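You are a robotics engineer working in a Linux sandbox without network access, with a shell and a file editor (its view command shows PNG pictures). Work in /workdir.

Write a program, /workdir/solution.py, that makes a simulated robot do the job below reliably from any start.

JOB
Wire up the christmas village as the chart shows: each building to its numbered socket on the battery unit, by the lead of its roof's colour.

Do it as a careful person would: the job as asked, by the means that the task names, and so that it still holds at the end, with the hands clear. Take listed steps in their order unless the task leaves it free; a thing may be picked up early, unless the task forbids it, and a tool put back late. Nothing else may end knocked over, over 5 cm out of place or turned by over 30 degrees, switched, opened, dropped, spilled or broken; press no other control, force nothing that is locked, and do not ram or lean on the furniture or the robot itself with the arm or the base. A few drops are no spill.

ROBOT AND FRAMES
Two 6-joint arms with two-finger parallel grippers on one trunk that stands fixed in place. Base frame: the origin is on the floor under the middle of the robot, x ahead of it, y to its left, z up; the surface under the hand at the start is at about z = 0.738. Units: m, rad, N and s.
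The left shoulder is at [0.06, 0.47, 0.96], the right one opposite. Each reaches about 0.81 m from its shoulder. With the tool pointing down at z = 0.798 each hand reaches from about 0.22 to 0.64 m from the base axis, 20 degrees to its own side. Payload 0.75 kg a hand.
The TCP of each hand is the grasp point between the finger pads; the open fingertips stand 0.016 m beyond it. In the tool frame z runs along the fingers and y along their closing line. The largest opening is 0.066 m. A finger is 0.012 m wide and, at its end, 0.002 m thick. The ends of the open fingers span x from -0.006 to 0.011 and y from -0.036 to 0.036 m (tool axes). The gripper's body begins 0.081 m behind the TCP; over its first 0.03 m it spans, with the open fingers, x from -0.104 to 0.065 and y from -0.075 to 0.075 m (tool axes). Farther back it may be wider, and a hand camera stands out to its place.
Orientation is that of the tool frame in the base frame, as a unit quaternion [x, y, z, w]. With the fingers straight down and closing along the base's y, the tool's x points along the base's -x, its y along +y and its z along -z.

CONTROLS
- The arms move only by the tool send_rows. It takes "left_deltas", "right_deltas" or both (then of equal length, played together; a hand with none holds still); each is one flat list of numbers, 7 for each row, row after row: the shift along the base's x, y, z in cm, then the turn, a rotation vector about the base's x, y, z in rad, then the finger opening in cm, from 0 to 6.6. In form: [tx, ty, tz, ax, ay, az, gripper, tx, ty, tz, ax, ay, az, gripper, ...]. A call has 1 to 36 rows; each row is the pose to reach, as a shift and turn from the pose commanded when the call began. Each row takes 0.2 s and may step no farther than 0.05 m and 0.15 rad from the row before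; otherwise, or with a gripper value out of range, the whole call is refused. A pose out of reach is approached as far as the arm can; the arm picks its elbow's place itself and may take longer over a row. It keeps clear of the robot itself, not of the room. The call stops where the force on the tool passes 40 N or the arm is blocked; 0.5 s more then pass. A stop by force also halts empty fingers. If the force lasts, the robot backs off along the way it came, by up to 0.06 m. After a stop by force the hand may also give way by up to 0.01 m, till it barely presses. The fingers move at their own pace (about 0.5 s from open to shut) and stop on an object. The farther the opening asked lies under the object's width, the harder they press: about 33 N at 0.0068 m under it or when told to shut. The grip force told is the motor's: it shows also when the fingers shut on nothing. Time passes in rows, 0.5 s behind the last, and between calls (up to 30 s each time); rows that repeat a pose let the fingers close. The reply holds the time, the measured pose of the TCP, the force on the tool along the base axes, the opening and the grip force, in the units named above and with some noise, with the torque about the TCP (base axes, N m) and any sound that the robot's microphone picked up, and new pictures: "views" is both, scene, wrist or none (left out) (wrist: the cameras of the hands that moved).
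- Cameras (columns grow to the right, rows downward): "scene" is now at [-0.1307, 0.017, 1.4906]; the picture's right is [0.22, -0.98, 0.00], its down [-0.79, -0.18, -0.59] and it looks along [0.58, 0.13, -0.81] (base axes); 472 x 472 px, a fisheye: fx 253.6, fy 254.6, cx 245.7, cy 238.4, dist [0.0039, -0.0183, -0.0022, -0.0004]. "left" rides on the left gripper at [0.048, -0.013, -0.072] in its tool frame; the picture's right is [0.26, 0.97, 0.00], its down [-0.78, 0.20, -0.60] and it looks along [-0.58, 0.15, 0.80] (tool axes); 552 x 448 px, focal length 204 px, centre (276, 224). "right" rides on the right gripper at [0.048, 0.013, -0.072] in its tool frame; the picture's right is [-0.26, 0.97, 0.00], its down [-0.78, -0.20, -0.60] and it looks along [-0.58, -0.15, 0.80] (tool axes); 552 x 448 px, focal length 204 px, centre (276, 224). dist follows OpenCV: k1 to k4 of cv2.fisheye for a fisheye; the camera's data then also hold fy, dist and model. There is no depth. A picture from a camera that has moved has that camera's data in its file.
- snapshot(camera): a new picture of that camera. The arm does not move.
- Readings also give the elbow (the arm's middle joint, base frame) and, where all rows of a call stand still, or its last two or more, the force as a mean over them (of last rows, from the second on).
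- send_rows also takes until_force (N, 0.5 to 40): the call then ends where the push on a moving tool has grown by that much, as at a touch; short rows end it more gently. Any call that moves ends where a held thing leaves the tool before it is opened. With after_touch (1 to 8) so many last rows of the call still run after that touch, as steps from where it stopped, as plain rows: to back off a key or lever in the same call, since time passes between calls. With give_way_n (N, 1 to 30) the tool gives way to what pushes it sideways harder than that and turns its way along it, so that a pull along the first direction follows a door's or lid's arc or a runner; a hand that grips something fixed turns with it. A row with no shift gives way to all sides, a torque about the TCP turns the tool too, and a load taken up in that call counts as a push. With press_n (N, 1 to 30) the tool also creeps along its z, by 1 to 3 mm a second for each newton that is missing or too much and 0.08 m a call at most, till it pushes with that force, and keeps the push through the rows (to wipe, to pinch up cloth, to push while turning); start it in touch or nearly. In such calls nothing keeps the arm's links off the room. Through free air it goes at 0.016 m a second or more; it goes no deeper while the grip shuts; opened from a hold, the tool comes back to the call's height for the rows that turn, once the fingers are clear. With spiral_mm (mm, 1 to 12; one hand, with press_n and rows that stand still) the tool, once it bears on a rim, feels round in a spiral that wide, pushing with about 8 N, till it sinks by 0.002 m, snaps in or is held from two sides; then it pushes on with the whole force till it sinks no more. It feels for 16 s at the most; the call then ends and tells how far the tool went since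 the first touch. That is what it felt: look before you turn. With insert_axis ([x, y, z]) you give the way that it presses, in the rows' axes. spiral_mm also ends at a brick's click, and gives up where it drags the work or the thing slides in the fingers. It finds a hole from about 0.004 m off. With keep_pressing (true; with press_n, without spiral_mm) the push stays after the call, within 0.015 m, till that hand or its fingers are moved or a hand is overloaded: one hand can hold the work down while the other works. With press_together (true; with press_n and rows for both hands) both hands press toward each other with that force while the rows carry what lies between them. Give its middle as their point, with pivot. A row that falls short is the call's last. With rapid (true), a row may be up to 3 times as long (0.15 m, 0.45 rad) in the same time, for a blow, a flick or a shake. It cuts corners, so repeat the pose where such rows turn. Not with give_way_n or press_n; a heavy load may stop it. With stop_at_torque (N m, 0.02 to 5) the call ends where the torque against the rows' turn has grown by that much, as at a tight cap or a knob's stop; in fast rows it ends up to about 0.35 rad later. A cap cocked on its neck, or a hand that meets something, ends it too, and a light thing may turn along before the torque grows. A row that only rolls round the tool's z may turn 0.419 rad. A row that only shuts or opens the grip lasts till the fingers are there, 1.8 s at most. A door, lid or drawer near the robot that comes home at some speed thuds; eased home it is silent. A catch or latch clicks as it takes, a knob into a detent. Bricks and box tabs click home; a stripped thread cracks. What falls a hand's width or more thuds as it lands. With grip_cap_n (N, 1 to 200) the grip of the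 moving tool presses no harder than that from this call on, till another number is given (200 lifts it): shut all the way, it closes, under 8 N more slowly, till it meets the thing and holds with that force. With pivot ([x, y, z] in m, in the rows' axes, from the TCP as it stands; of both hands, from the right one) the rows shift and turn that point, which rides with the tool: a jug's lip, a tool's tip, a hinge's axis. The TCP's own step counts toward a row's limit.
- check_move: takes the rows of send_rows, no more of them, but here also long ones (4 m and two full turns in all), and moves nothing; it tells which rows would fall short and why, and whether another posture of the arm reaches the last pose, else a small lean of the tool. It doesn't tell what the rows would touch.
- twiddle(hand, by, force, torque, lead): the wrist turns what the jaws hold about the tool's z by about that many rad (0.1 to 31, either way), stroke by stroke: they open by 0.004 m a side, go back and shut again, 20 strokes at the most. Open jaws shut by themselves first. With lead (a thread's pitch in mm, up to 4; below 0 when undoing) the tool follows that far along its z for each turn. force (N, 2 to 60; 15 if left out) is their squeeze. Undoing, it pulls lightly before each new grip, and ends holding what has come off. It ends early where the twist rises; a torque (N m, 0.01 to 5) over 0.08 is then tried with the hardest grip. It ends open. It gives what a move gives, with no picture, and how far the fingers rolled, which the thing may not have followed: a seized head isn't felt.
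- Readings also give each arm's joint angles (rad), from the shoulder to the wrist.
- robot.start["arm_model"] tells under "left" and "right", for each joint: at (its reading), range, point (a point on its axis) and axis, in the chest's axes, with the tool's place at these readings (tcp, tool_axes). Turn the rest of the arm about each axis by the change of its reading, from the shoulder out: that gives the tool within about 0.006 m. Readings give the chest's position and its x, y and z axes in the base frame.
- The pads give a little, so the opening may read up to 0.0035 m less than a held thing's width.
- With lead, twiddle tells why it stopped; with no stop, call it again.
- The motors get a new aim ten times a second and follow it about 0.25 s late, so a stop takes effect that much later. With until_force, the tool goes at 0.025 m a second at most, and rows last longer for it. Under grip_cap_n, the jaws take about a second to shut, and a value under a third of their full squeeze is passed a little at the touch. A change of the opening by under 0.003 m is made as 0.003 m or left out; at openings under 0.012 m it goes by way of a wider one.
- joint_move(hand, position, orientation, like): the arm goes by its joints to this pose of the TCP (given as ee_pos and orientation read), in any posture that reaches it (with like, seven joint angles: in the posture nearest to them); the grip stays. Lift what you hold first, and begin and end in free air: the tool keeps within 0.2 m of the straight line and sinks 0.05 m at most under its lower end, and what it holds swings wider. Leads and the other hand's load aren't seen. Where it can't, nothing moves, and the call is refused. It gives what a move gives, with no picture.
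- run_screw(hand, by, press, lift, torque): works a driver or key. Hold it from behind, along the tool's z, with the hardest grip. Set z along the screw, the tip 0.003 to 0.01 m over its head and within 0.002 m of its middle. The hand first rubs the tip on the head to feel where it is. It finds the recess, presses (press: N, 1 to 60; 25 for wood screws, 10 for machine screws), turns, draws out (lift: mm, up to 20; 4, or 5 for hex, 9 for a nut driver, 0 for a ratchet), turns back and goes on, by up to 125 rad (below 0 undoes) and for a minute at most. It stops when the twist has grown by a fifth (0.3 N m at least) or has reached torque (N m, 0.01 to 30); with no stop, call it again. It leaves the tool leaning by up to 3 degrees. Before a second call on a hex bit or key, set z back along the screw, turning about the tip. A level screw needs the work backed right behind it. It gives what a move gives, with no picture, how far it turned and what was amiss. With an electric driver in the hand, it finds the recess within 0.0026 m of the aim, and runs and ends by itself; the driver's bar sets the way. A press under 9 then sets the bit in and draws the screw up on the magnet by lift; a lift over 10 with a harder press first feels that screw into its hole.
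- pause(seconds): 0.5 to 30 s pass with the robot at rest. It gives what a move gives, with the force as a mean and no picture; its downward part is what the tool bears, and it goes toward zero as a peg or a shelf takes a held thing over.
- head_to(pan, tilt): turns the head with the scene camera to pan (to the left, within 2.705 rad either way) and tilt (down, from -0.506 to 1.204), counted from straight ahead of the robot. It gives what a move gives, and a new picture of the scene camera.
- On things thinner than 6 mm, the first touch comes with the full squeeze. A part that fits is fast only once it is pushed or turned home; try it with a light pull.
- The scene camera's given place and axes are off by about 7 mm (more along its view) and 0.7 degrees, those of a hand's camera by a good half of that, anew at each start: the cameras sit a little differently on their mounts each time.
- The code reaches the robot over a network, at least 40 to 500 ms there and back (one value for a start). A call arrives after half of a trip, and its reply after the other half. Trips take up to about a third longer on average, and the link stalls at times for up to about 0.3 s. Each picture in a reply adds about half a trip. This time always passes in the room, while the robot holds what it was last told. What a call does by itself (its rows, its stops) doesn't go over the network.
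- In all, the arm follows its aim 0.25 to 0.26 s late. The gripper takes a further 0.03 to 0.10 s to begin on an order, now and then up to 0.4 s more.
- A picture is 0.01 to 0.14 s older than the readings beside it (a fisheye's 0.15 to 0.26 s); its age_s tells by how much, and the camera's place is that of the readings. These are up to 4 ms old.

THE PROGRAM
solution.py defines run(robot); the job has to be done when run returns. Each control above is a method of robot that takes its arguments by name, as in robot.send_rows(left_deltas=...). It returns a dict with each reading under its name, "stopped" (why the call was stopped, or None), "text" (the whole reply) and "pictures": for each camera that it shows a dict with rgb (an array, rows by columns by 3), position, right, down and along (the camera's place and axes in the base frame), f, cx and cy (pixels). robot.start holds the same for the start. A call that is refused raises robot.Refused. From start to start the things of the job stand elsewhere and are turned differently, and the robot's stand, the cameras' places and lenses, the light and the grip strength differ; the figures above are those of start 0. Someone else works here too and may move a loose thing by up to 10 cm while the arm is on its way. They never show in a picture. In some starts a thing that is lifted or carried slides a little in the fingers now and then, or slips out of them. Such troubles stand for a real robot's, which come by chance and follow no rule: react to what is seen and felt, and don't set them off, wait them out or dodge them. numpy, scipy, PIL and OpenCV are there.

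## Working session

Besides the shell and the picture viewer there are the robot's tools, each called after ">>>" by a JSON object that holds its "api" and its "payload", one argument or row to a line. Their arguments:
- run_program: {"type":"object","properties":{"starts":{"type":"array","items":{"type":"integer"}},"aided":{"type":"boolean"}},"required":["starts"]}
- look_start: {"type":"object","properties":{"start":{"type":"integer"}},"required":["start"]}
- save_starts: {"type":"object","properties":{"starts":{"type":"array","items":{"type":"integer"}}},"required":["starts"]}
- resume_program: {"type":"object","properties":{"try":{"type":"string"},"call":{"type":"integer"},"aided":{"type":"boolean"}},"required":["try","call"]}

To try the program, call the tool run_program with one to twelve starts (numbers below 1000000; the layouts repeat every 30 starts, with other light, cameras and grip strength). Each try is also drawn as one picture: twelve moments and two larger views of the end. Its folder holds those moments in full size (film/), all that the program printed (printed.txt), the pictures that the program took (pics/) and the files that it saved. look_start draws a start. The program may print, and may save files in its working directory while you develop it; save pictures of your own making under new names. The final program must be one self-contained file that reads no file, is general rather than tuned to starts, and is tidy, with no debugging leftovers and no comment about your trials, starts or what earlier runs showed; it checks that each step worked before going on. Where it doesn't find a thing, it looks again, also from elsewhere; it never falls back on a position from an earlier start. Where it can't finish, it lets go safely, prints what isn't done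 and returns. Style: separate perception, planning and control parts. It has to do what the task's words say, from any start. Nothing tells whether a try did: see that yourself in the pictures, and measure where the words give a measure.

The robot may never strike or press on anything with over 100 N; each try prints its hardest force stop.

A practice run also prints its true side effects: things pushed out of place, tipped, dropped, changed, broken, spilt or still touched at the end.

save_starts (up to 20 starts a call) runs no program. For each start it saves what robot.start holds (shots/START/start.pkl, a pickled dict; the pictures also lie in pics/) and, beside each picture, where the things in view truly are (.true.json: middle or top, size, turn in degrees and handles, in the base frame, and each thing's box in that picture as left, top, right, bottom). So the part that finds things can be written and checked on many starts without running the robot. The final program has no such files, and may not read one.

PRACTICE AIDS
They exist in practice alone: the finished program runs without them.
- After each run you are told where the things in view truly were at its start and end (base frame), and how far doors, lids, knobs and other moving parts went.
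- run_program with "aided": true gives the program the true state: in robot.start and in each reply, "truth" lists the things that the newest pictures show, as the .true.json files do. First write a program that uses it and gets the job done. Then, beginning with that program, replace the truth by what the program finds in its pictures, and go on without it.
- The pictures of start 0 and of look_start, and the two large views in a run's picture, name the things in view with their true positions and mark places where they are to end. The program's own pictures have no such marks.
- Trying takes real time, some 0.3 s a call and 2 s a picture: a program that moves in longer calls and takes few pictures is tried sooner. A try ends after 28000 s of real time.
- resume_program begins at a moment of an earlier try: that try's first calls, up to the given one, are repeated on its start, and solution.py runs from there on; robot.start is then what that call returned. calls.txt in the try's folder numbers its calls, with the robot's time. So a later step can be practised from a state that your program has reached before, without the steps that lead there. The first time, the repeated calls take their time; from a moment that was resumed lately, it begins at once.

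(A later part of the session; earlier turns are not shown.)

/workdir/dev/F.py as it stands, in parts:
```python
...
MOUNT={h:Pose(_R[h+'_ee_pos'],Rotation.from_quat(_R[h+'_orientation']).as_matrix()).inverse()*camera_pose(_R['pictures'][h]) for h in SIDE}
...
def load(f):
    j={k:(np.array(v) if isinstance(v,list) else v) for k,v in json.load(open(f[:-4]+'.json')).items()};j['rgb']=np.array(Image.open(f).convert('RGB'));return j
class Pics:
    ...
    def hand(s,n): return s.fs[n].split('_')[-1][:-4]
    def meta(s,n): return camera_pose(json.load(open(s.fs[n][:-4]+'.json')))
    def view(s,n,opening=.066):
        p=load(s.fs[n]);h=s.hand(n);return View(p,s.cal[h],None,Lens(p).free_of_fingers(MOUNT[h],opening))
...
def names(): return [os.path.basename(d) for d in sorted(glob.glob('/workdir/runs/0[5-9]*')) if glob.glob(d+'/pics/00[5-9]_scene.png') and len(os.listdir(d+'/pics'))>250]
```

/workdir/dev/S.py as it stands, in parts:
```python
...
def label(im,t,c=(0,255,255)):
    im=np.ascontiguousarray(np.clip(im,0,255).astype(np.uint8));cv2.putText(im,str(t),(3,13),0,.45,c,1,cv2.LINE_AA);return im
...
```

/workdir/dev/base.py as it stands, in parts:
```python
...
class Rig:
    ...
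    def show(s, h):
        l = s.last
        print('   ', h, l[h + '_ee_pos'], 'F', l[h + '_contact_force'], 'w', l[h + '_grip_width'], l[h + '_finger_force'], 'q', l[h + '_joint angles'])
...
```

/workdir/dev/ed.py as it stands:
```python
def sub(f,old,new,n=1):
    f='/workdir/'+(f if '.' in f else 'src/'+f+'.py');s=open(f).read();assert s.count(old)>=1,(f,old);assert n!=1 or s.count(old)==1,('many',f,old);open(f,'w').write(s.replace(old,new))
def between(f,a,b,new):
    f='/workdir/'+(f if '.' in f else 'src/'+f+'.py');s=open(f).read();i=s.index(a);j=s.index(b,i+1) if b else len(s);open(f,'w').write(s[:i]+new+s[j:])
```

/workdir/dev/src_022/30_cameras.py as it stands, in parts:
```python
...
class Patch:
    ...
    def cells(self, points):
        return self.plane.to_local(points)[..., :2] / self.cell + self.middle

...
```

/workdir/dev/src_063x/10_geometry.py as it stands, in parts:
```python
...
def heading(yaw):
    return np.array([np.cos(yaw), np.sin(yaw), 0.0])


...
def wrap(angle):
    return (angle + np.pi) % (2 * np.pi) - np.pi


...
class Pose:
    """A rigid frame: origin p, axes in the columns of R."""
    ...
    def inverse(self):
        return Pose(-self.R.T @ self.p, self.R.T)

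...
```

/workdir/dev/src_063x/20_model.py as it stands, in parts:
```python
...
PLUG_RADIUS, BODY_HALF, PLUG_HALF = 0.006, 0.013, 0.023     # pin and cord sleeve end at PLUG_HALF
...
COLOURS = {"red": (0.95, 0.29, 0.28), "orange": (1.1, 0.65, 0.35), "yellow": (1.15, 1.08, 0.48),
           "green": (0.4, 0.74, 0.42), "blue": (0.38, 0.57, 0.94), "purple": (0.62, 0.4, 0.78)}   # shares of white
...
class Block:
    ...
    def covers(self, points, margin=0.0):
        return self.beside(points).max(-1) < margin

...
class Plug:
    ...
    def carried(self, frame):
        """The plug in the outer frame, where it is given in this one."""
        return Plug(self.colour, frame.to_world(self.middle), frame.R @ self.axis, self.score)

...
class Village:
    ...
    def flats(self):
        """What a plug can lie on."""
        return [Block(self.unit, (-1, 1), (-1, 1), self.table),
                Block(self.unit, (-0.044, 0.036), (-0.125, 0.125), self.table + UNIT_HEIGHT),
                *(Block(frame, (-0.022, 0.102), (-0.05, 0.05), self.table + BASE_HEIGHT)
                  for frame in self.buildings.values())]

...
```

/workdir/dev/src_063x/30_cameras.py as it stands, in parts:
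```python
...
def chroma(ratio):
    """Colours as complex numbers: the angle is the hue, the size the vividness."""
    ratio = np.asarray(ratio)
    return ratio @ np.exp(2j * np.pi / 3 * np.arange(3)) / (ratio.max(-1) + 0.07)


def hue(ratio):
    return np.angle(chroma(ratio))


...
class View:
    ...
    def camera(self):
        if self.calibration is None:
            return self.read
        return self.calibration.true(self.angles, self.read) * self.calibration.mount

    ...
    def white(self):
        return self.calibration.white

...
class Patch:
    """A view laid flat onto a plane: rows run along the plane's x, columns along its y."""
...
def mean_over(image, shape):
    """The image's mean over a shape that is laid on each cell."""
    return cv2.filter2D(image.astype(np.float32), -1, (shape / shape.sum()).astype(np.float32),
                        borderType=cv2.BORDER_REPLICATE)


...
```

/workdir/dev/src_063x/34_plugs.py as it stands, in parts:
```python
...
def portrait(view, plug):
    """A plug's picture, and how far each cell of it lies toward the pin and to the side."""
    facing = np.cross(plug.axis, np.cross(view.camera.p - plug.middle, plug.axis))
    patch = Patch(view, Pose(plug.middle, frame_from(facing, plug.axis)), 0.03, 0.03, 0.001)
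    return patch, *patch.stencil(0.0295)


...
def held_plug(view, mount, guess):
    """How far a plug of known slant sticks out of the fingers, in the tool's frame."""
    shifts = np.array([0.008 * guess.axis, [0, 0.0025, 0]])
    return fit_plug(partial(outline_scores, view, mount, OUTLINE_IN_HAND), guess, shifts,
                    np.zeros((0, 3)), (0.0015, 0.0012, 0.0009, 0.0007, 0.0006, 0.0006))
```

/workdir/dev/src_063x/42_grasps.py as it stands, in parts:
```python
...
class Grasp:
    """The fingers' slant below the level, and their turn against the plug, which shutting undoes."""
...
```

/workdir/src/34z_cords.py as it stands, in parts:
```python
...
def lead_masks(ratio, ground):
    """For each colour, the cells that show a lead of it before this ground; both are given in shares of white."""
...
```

View /workdir/dev/v/a.png

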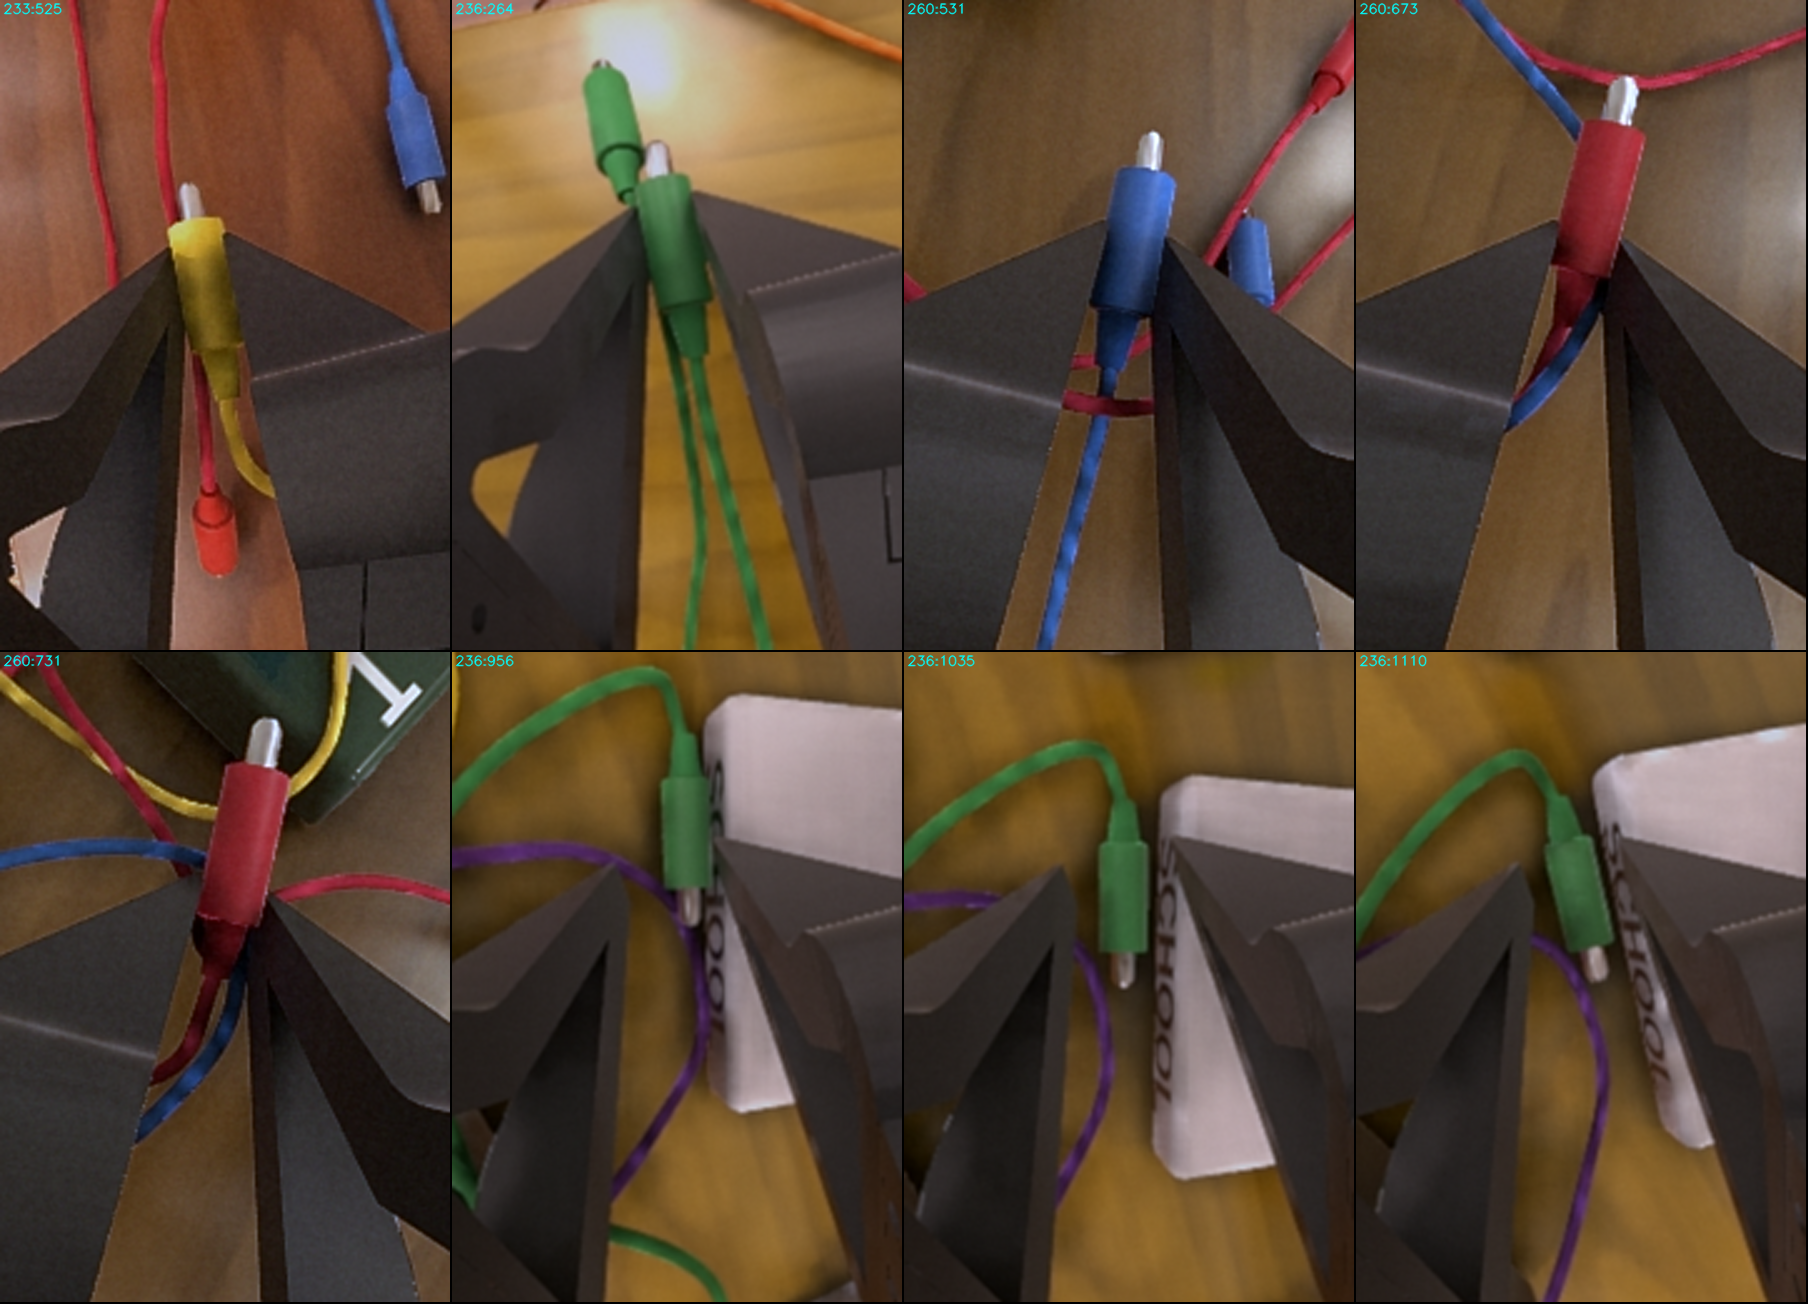

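```bash
cd /workdir/dev; cp -r ../src src_063x 2>/dev/null; python - <<'E'
from ed import *
between('34z_cords','def cords_on','def unveiled','''def lead_masks(ratio, ground):
    """For each colour, the cells that show a lead of it before this ground; both are given in shares of white."""
    richer = np.ptp(ratio, axis=-1) / (np.ptp(ground, axis=-1) + 0.03)
    off_ground = abs(wrap(hue(ratio) - hue(ground))) * (abs(chroma(ratio)) > 0.15)
    stands_out = (richer > 1.25) | (off_ground > 0.9) | (richer > 0.85) & (off_ground > 0.22)
    nearest = abs(wrap(hue(ratio)[..., None] - hue(list(COLOURS.values())))).argmin(-1)
    return {colour: stands_out & (nearest == number) for number, colour in enumerate(COLOURS)}


def overlaps(view, village):
    """For pairs of colours (upper, lower): in how many cells the one's cord is seen to break the other's."""
    def along_lines(mask, cells):
        rows, columns = np.moveaxis(cells[:, None, None] + lines + 20, -1, 0)
        return np.pad(mask, 20)[rows, columns].mean(-1)

    lines = np.rint([np.outer(np.r_[-19:-7:2, 9:20:2], heading(yaw)[:2]) for yaw in np.arange(0, 3.1, 0.1)]).astype(int)
    radius, counts = 1.2 * (view.camera.p[2] - village.table), Counter()
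    patch = Patch(view, Pose(np.r_[view.camera.p[:2], village.table + 0.004]), radius, radius, 0.001)
    patch.seen &= ~np.any([flat.covers(patch.points, 0.02) for flat in village.flats()[1:]], 0)
    masks = lead_masks(patch.rgb / view.white, cv2.medianBlur(patch.rgb.astype(np.uint8), 31) / view.white)
    wide = {colour: mean_over(mask & patch.seen, np.ones((3, 3))) > 0.2 for colour, mask in masks.items()}
    for upper, lower in permutations(masks, 2):
        over, under = (along_lines(wide[colour], np.argwhere(masks[upper] & wide[upper] & ~wide[lower]))
                       for colour in (upper, lower))
        counts[upper, lower] = np.sum(((under == 1) & (over < 0.5)).any(1) & ((over > 0.7) & (under < 0.5)).any(1))
    return counts


def cords_at(view, plug):
    """Two masks of a held plug's portrait: where another cord shows on the plug, and where any shows close by."""
    patch, x, y = portrait(view, plug)
    itself = (abs(x) < 0.0115) & (abs(y) < 0.0035) | (abs(x + 0.016) < 0.0045) & (abs(y) < 0.0015)
    around = (x > -0.021) & (abs(y) < 0.015) & (abs(y) > np.where(abs(x) < BODY_HALF, 0.006, 0.003))
    ratio = patch.rgb / view.white
    off_own = abs(wrap(hue(ratio) - hue(np.median(ratio[itself], 0))))
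    apart = (off_own > 0.3) | (x > 0.0165) | (x > -0.011) & (abs(y) > 0.008)
    leads = np.any(list(lead_masks(ratio, np.median(ratio[patch.seen], 0)).values()), 0)
    return (abs(chroma(ratio)) > 0.35) & np.array([itself & (off_own > 0.3), around & apart & leads])


''')
between('34z_cords','\n\ndef lead_masks(patch',None,'')
E
tail -12 ../src/34z_cords.py; cat > t7.py <<'E'
from F import *
# post-lift views: third picture of a pick = same pose as the one two before
rows=[]
for r in names():
    P=Pics(r);ns=[n for n in P.fs if n>130 and P.hand(n)!='scene'];M={n:P.meta(n) for n in ns}
    for i in range(2,len(ns)-1):
        a,b,c,d=ns[i-2:i+2]
        if b-a<=3 and 5<c-b<16 and np.linalg.norm(M[a].p-M[c].p)<.016 and M[a].p[2]-M[b].p[2]>.025 and (M[c]*MOUNT[P.hand(c)].inverse()).R[2,0]>0:
            h=P.hand(c);v=P.view(c,.011);tool=M[c]*MOUNT[h].inverse();dip=np.arctan2(-tool.R[2,2],tool.R[2,0])
            held=max((held_plug(v,MOUNT[h],held_plug(v,MOUNT[h],Grasp(dip,0,s).held('x'))) for s in (1,)),key=lambda p:p.score)
            rows.append((r,c,h,held.middle,held.axis,d if d-c<=3 and np.linalg.norm(M[d].p-M[c].p)<.03 else None))
pickle.dump(rows,open('/tmp/lift.pkl','wb'));print(len(rows))
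E
time python t7.py
```

```text
def unveiled(view, colour):
    """The view with the cords of other colours painted out, so that a plug under them shows whole."""
    ratio = view.rgb / view.white
    table = np.median(ratio[view.free > 0], 0)
    off_own, off_table = (abs(wrap(hue(ratio) - hue(known))) for known in (COLOURS[colour], table))
    foreign = ((off_own > 0.35) & (off_table > 0.35) & (view.vividness > 0.2) & (np.ptp(ratio, axis=-1) > 0.07))
    clean = View(view.picture, view.calibration, view.angles, view.free)
    clean.rgb[:] = cv2.inpaint(view.rgb.astype(np.uint8), cv2.dilate(foreign.astype(np.uint8), np.ones((3, 3))),
                               3, cv2.INPAINT_NS)
    return clean
694
real	0m35.445s
user	0m29.880s
sys	0m0.304s
```

```bash
cd /workdir/dev; cat > t8.py <<'E'
from F import *
rows=pickle.load(open('/tmp/lift.pkl','rb'));PP={};out=[]
for r,c,h,m,ax,d in rows:
    P=PP.get(r) or PP.setdefault(r,Pics(r));v=P.view(c,.011);held=Plug('x',m,ax);pl=held.carried(v.camera*MOUNT[h].inverse());S=cords_at(v,pl)
    im=np.clip(portrait(v,pl)[0].rgb*220/v.white,0,255);mk=im*.3;mk[S[1]]=255;mk[S[0]]=(255,0,255)
    out.append((S[1].sum(),label(cv2.resize(np.hstack([im[::-1,10:51],mk[::-1,14:47]]),None,fx=2,fy=2,interpolation=cv2.INTER_NEAREST),f'{r[-3:]}:{c} {S[1].sum()}')))
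n=np.array([o[0] for o in out]);print(len(n),[(t,(n>t).sum()) for t in (10,18,30,50,80)])
out=sorted([o for o in out if o[0]>18],key=lambda o:-o[0]);show([o[1] for o in out[::max(1,len(out)//96)]][:108],12)
E
python t8.py
```

```text
694 [(10, np.int64(272)), (18, np.int64(229)), (30, np.int64(170)), (50, np.int64(128)), (80, np.int64(81))]
```

View /workdir/dev/v/a.png

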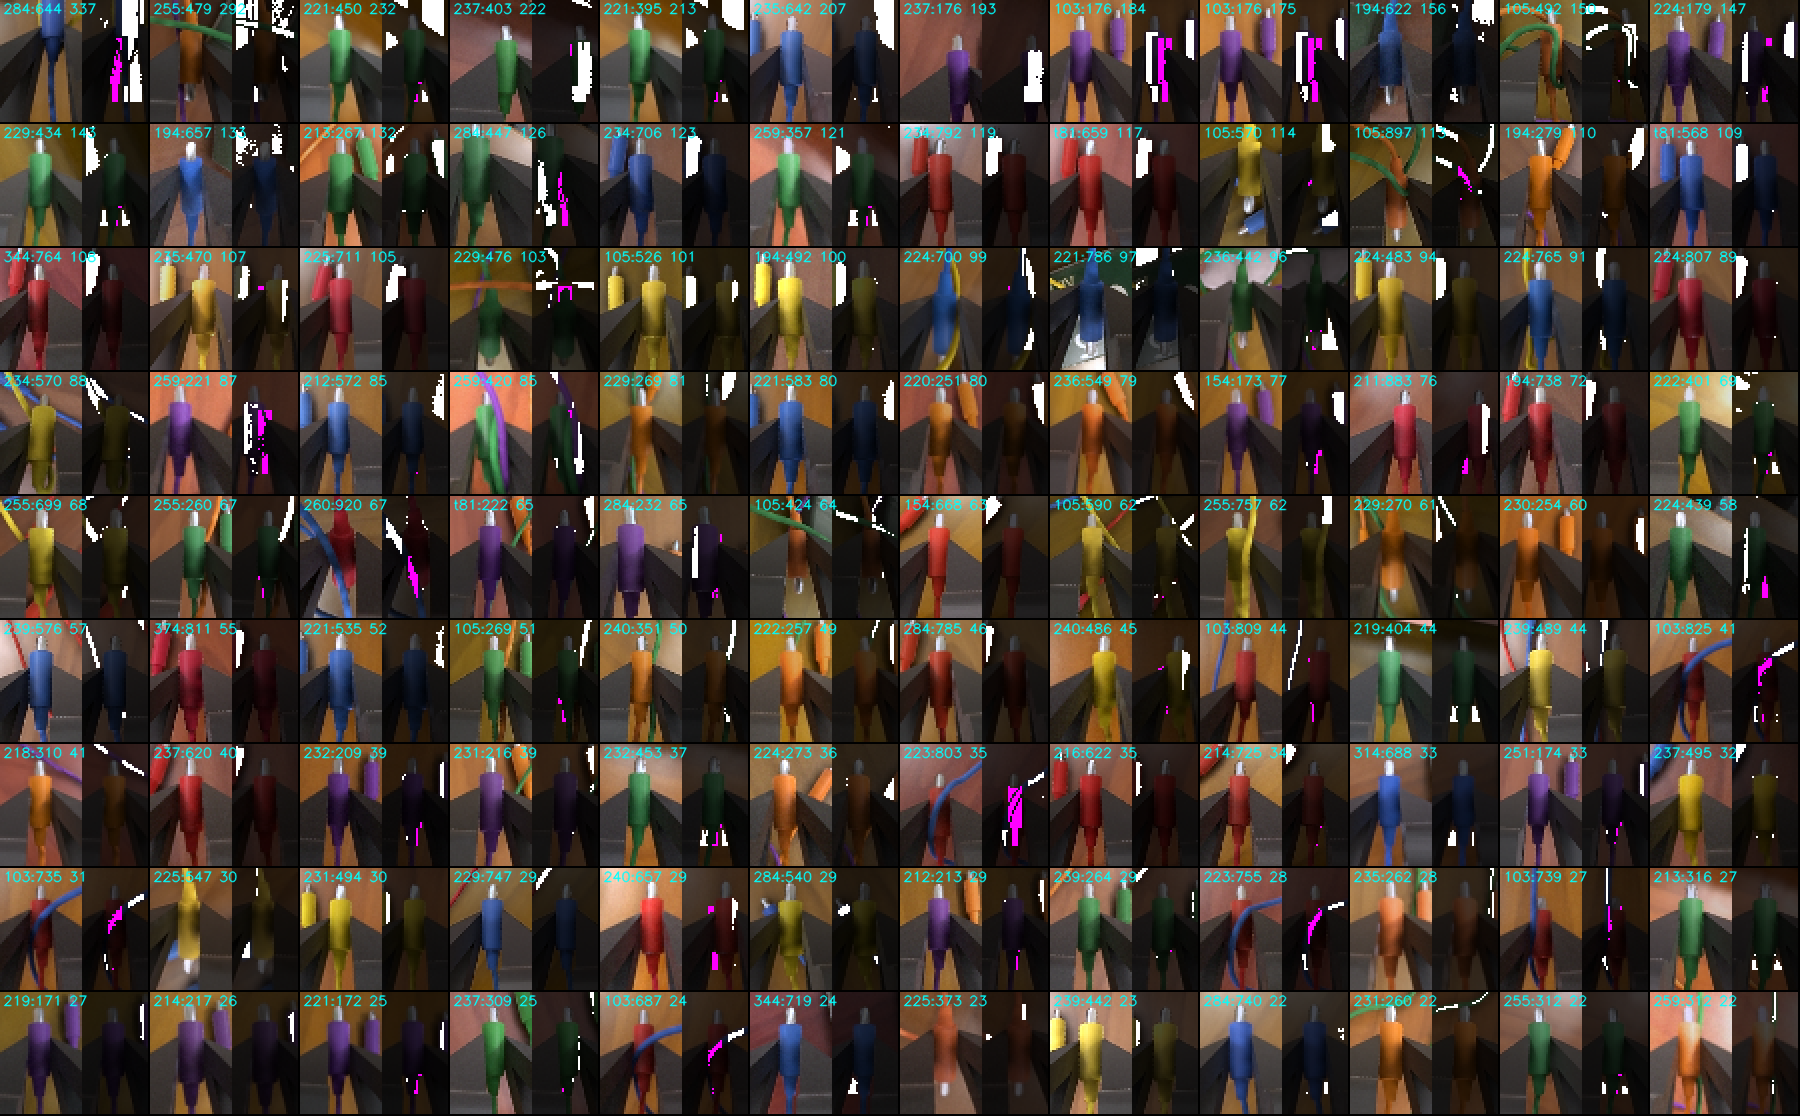

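```bash
cd /workdir/dev; python - <<'E'
from ed import *
between('34z_cords','def cords_at','def unveiled','''def cords_at(view, plug):
    """Two masks of a held plug's portrait: where another cord shows on the plug, and where any shows close by."""
    patch, x, y = portrait(view, plug)
    itself = (abs(x) < 0.0115) & (abs(y) < 0.0035) | (abs(x + 0.016) < 0.0045) & (abs(y) < 0.0015)
    around = (x > -0.021) & (abs(y) < 0.014) & (abs(y) > np.interp(x, (0.013, 0.014, 0.024, 0.025), (0.004, 0.003, 0.003, -1)))
    ratio = patch.rgb / view.white
    ground = ratio[patch.seen][np.argsort(np.ptp(ratio[patch.seen], axis=-1))]
    ground = np.median(ground[len(ground) // 2:], 0)
    off_own, off_ground = (abs(wrap(hue(ratio) - hue(colour))) for colour in (np.median(ratio[itself], 0), ground))
    apart = (off_own > 0.3) & (off_ground > 0.22) | (x > 0.021) | (x > -0.005) & (abs(y) > 0.0085)
    leads = np.any(list(lead_masks(ratio, ground).values()), 0) & (np.ptp(ratio, axis=-1) > 0.12)
    return (abs(chroma(ratio)) > 0.35) & np.array([itself & (off_own > 0.3), around & apart & leads])


''')
E
sed -i 's/for s in (1,)/for s in (1,-1)/' t7.py; python t7.py; sed -i 's/out=sorted(\[o for o in out if o\[0\]>18\],key=lambda o:-o\[0\]);.*/out=sorted([o for o in out if o[0]>18],key=lambda o:-o[0]);show([o[1] for o in out][:156],12)/' t8.py; python t8.py
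```

```text
694
694 [(10, np.int64(194)), (18, np.int64(152)), (30, np.int64(119)), (50, np.int64(74)), (80, np.int64(41))]
```

View /workdir/dev/v/a.png

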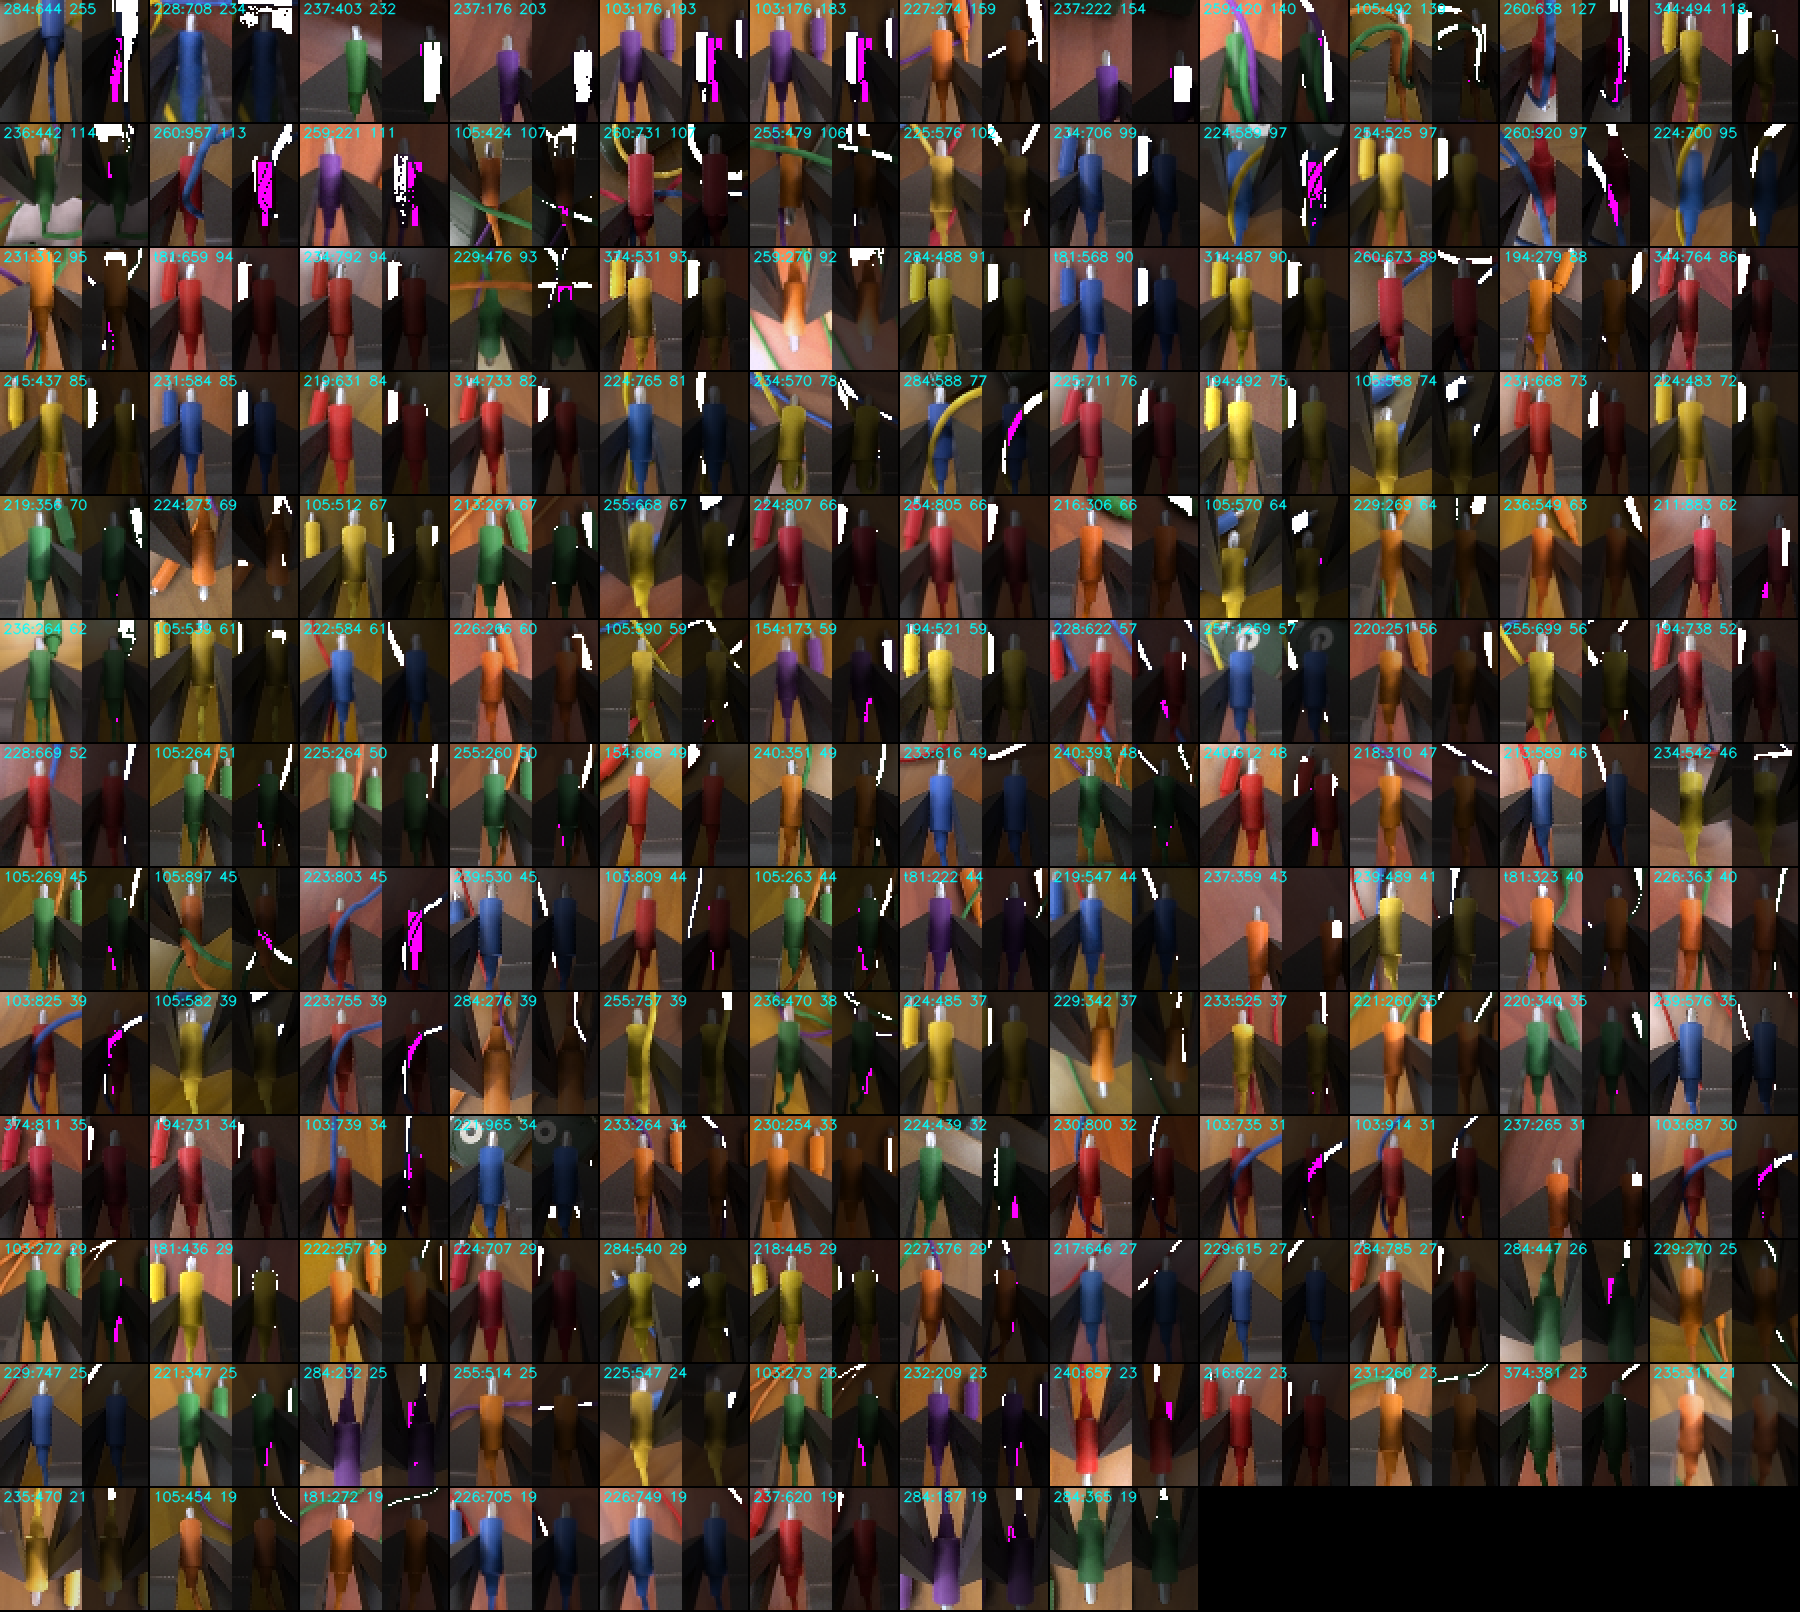

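```bash
cd /workdir/dev; cat > t9.py <<'E'
from F import *
ims=[]
for a in sys.argv[1:]:
    r,n=a.split(':');n=int(n);P=next(P for P in map(Pics,[x for x in names() if x.endswith('t'+r)]) if n in P.fs);ns=list(P.fs);i=ns.index(n)
    for k in (i-1,i,i+1):
        v=P.view(ns[k]);ims.append(label(np.clip(v.rgb*220/v.white,0,255)[100:300,205:355],f'{r}:{ns[k]}'))
show(ims,12)
E
python t9.py 222:584 225:264 255:260 240:351 213:589 228:669 239:530 219:547 226:363 239:576 230:800 233:264 224:700 224:765 229:269 239:489
```

```text
(no output)
```

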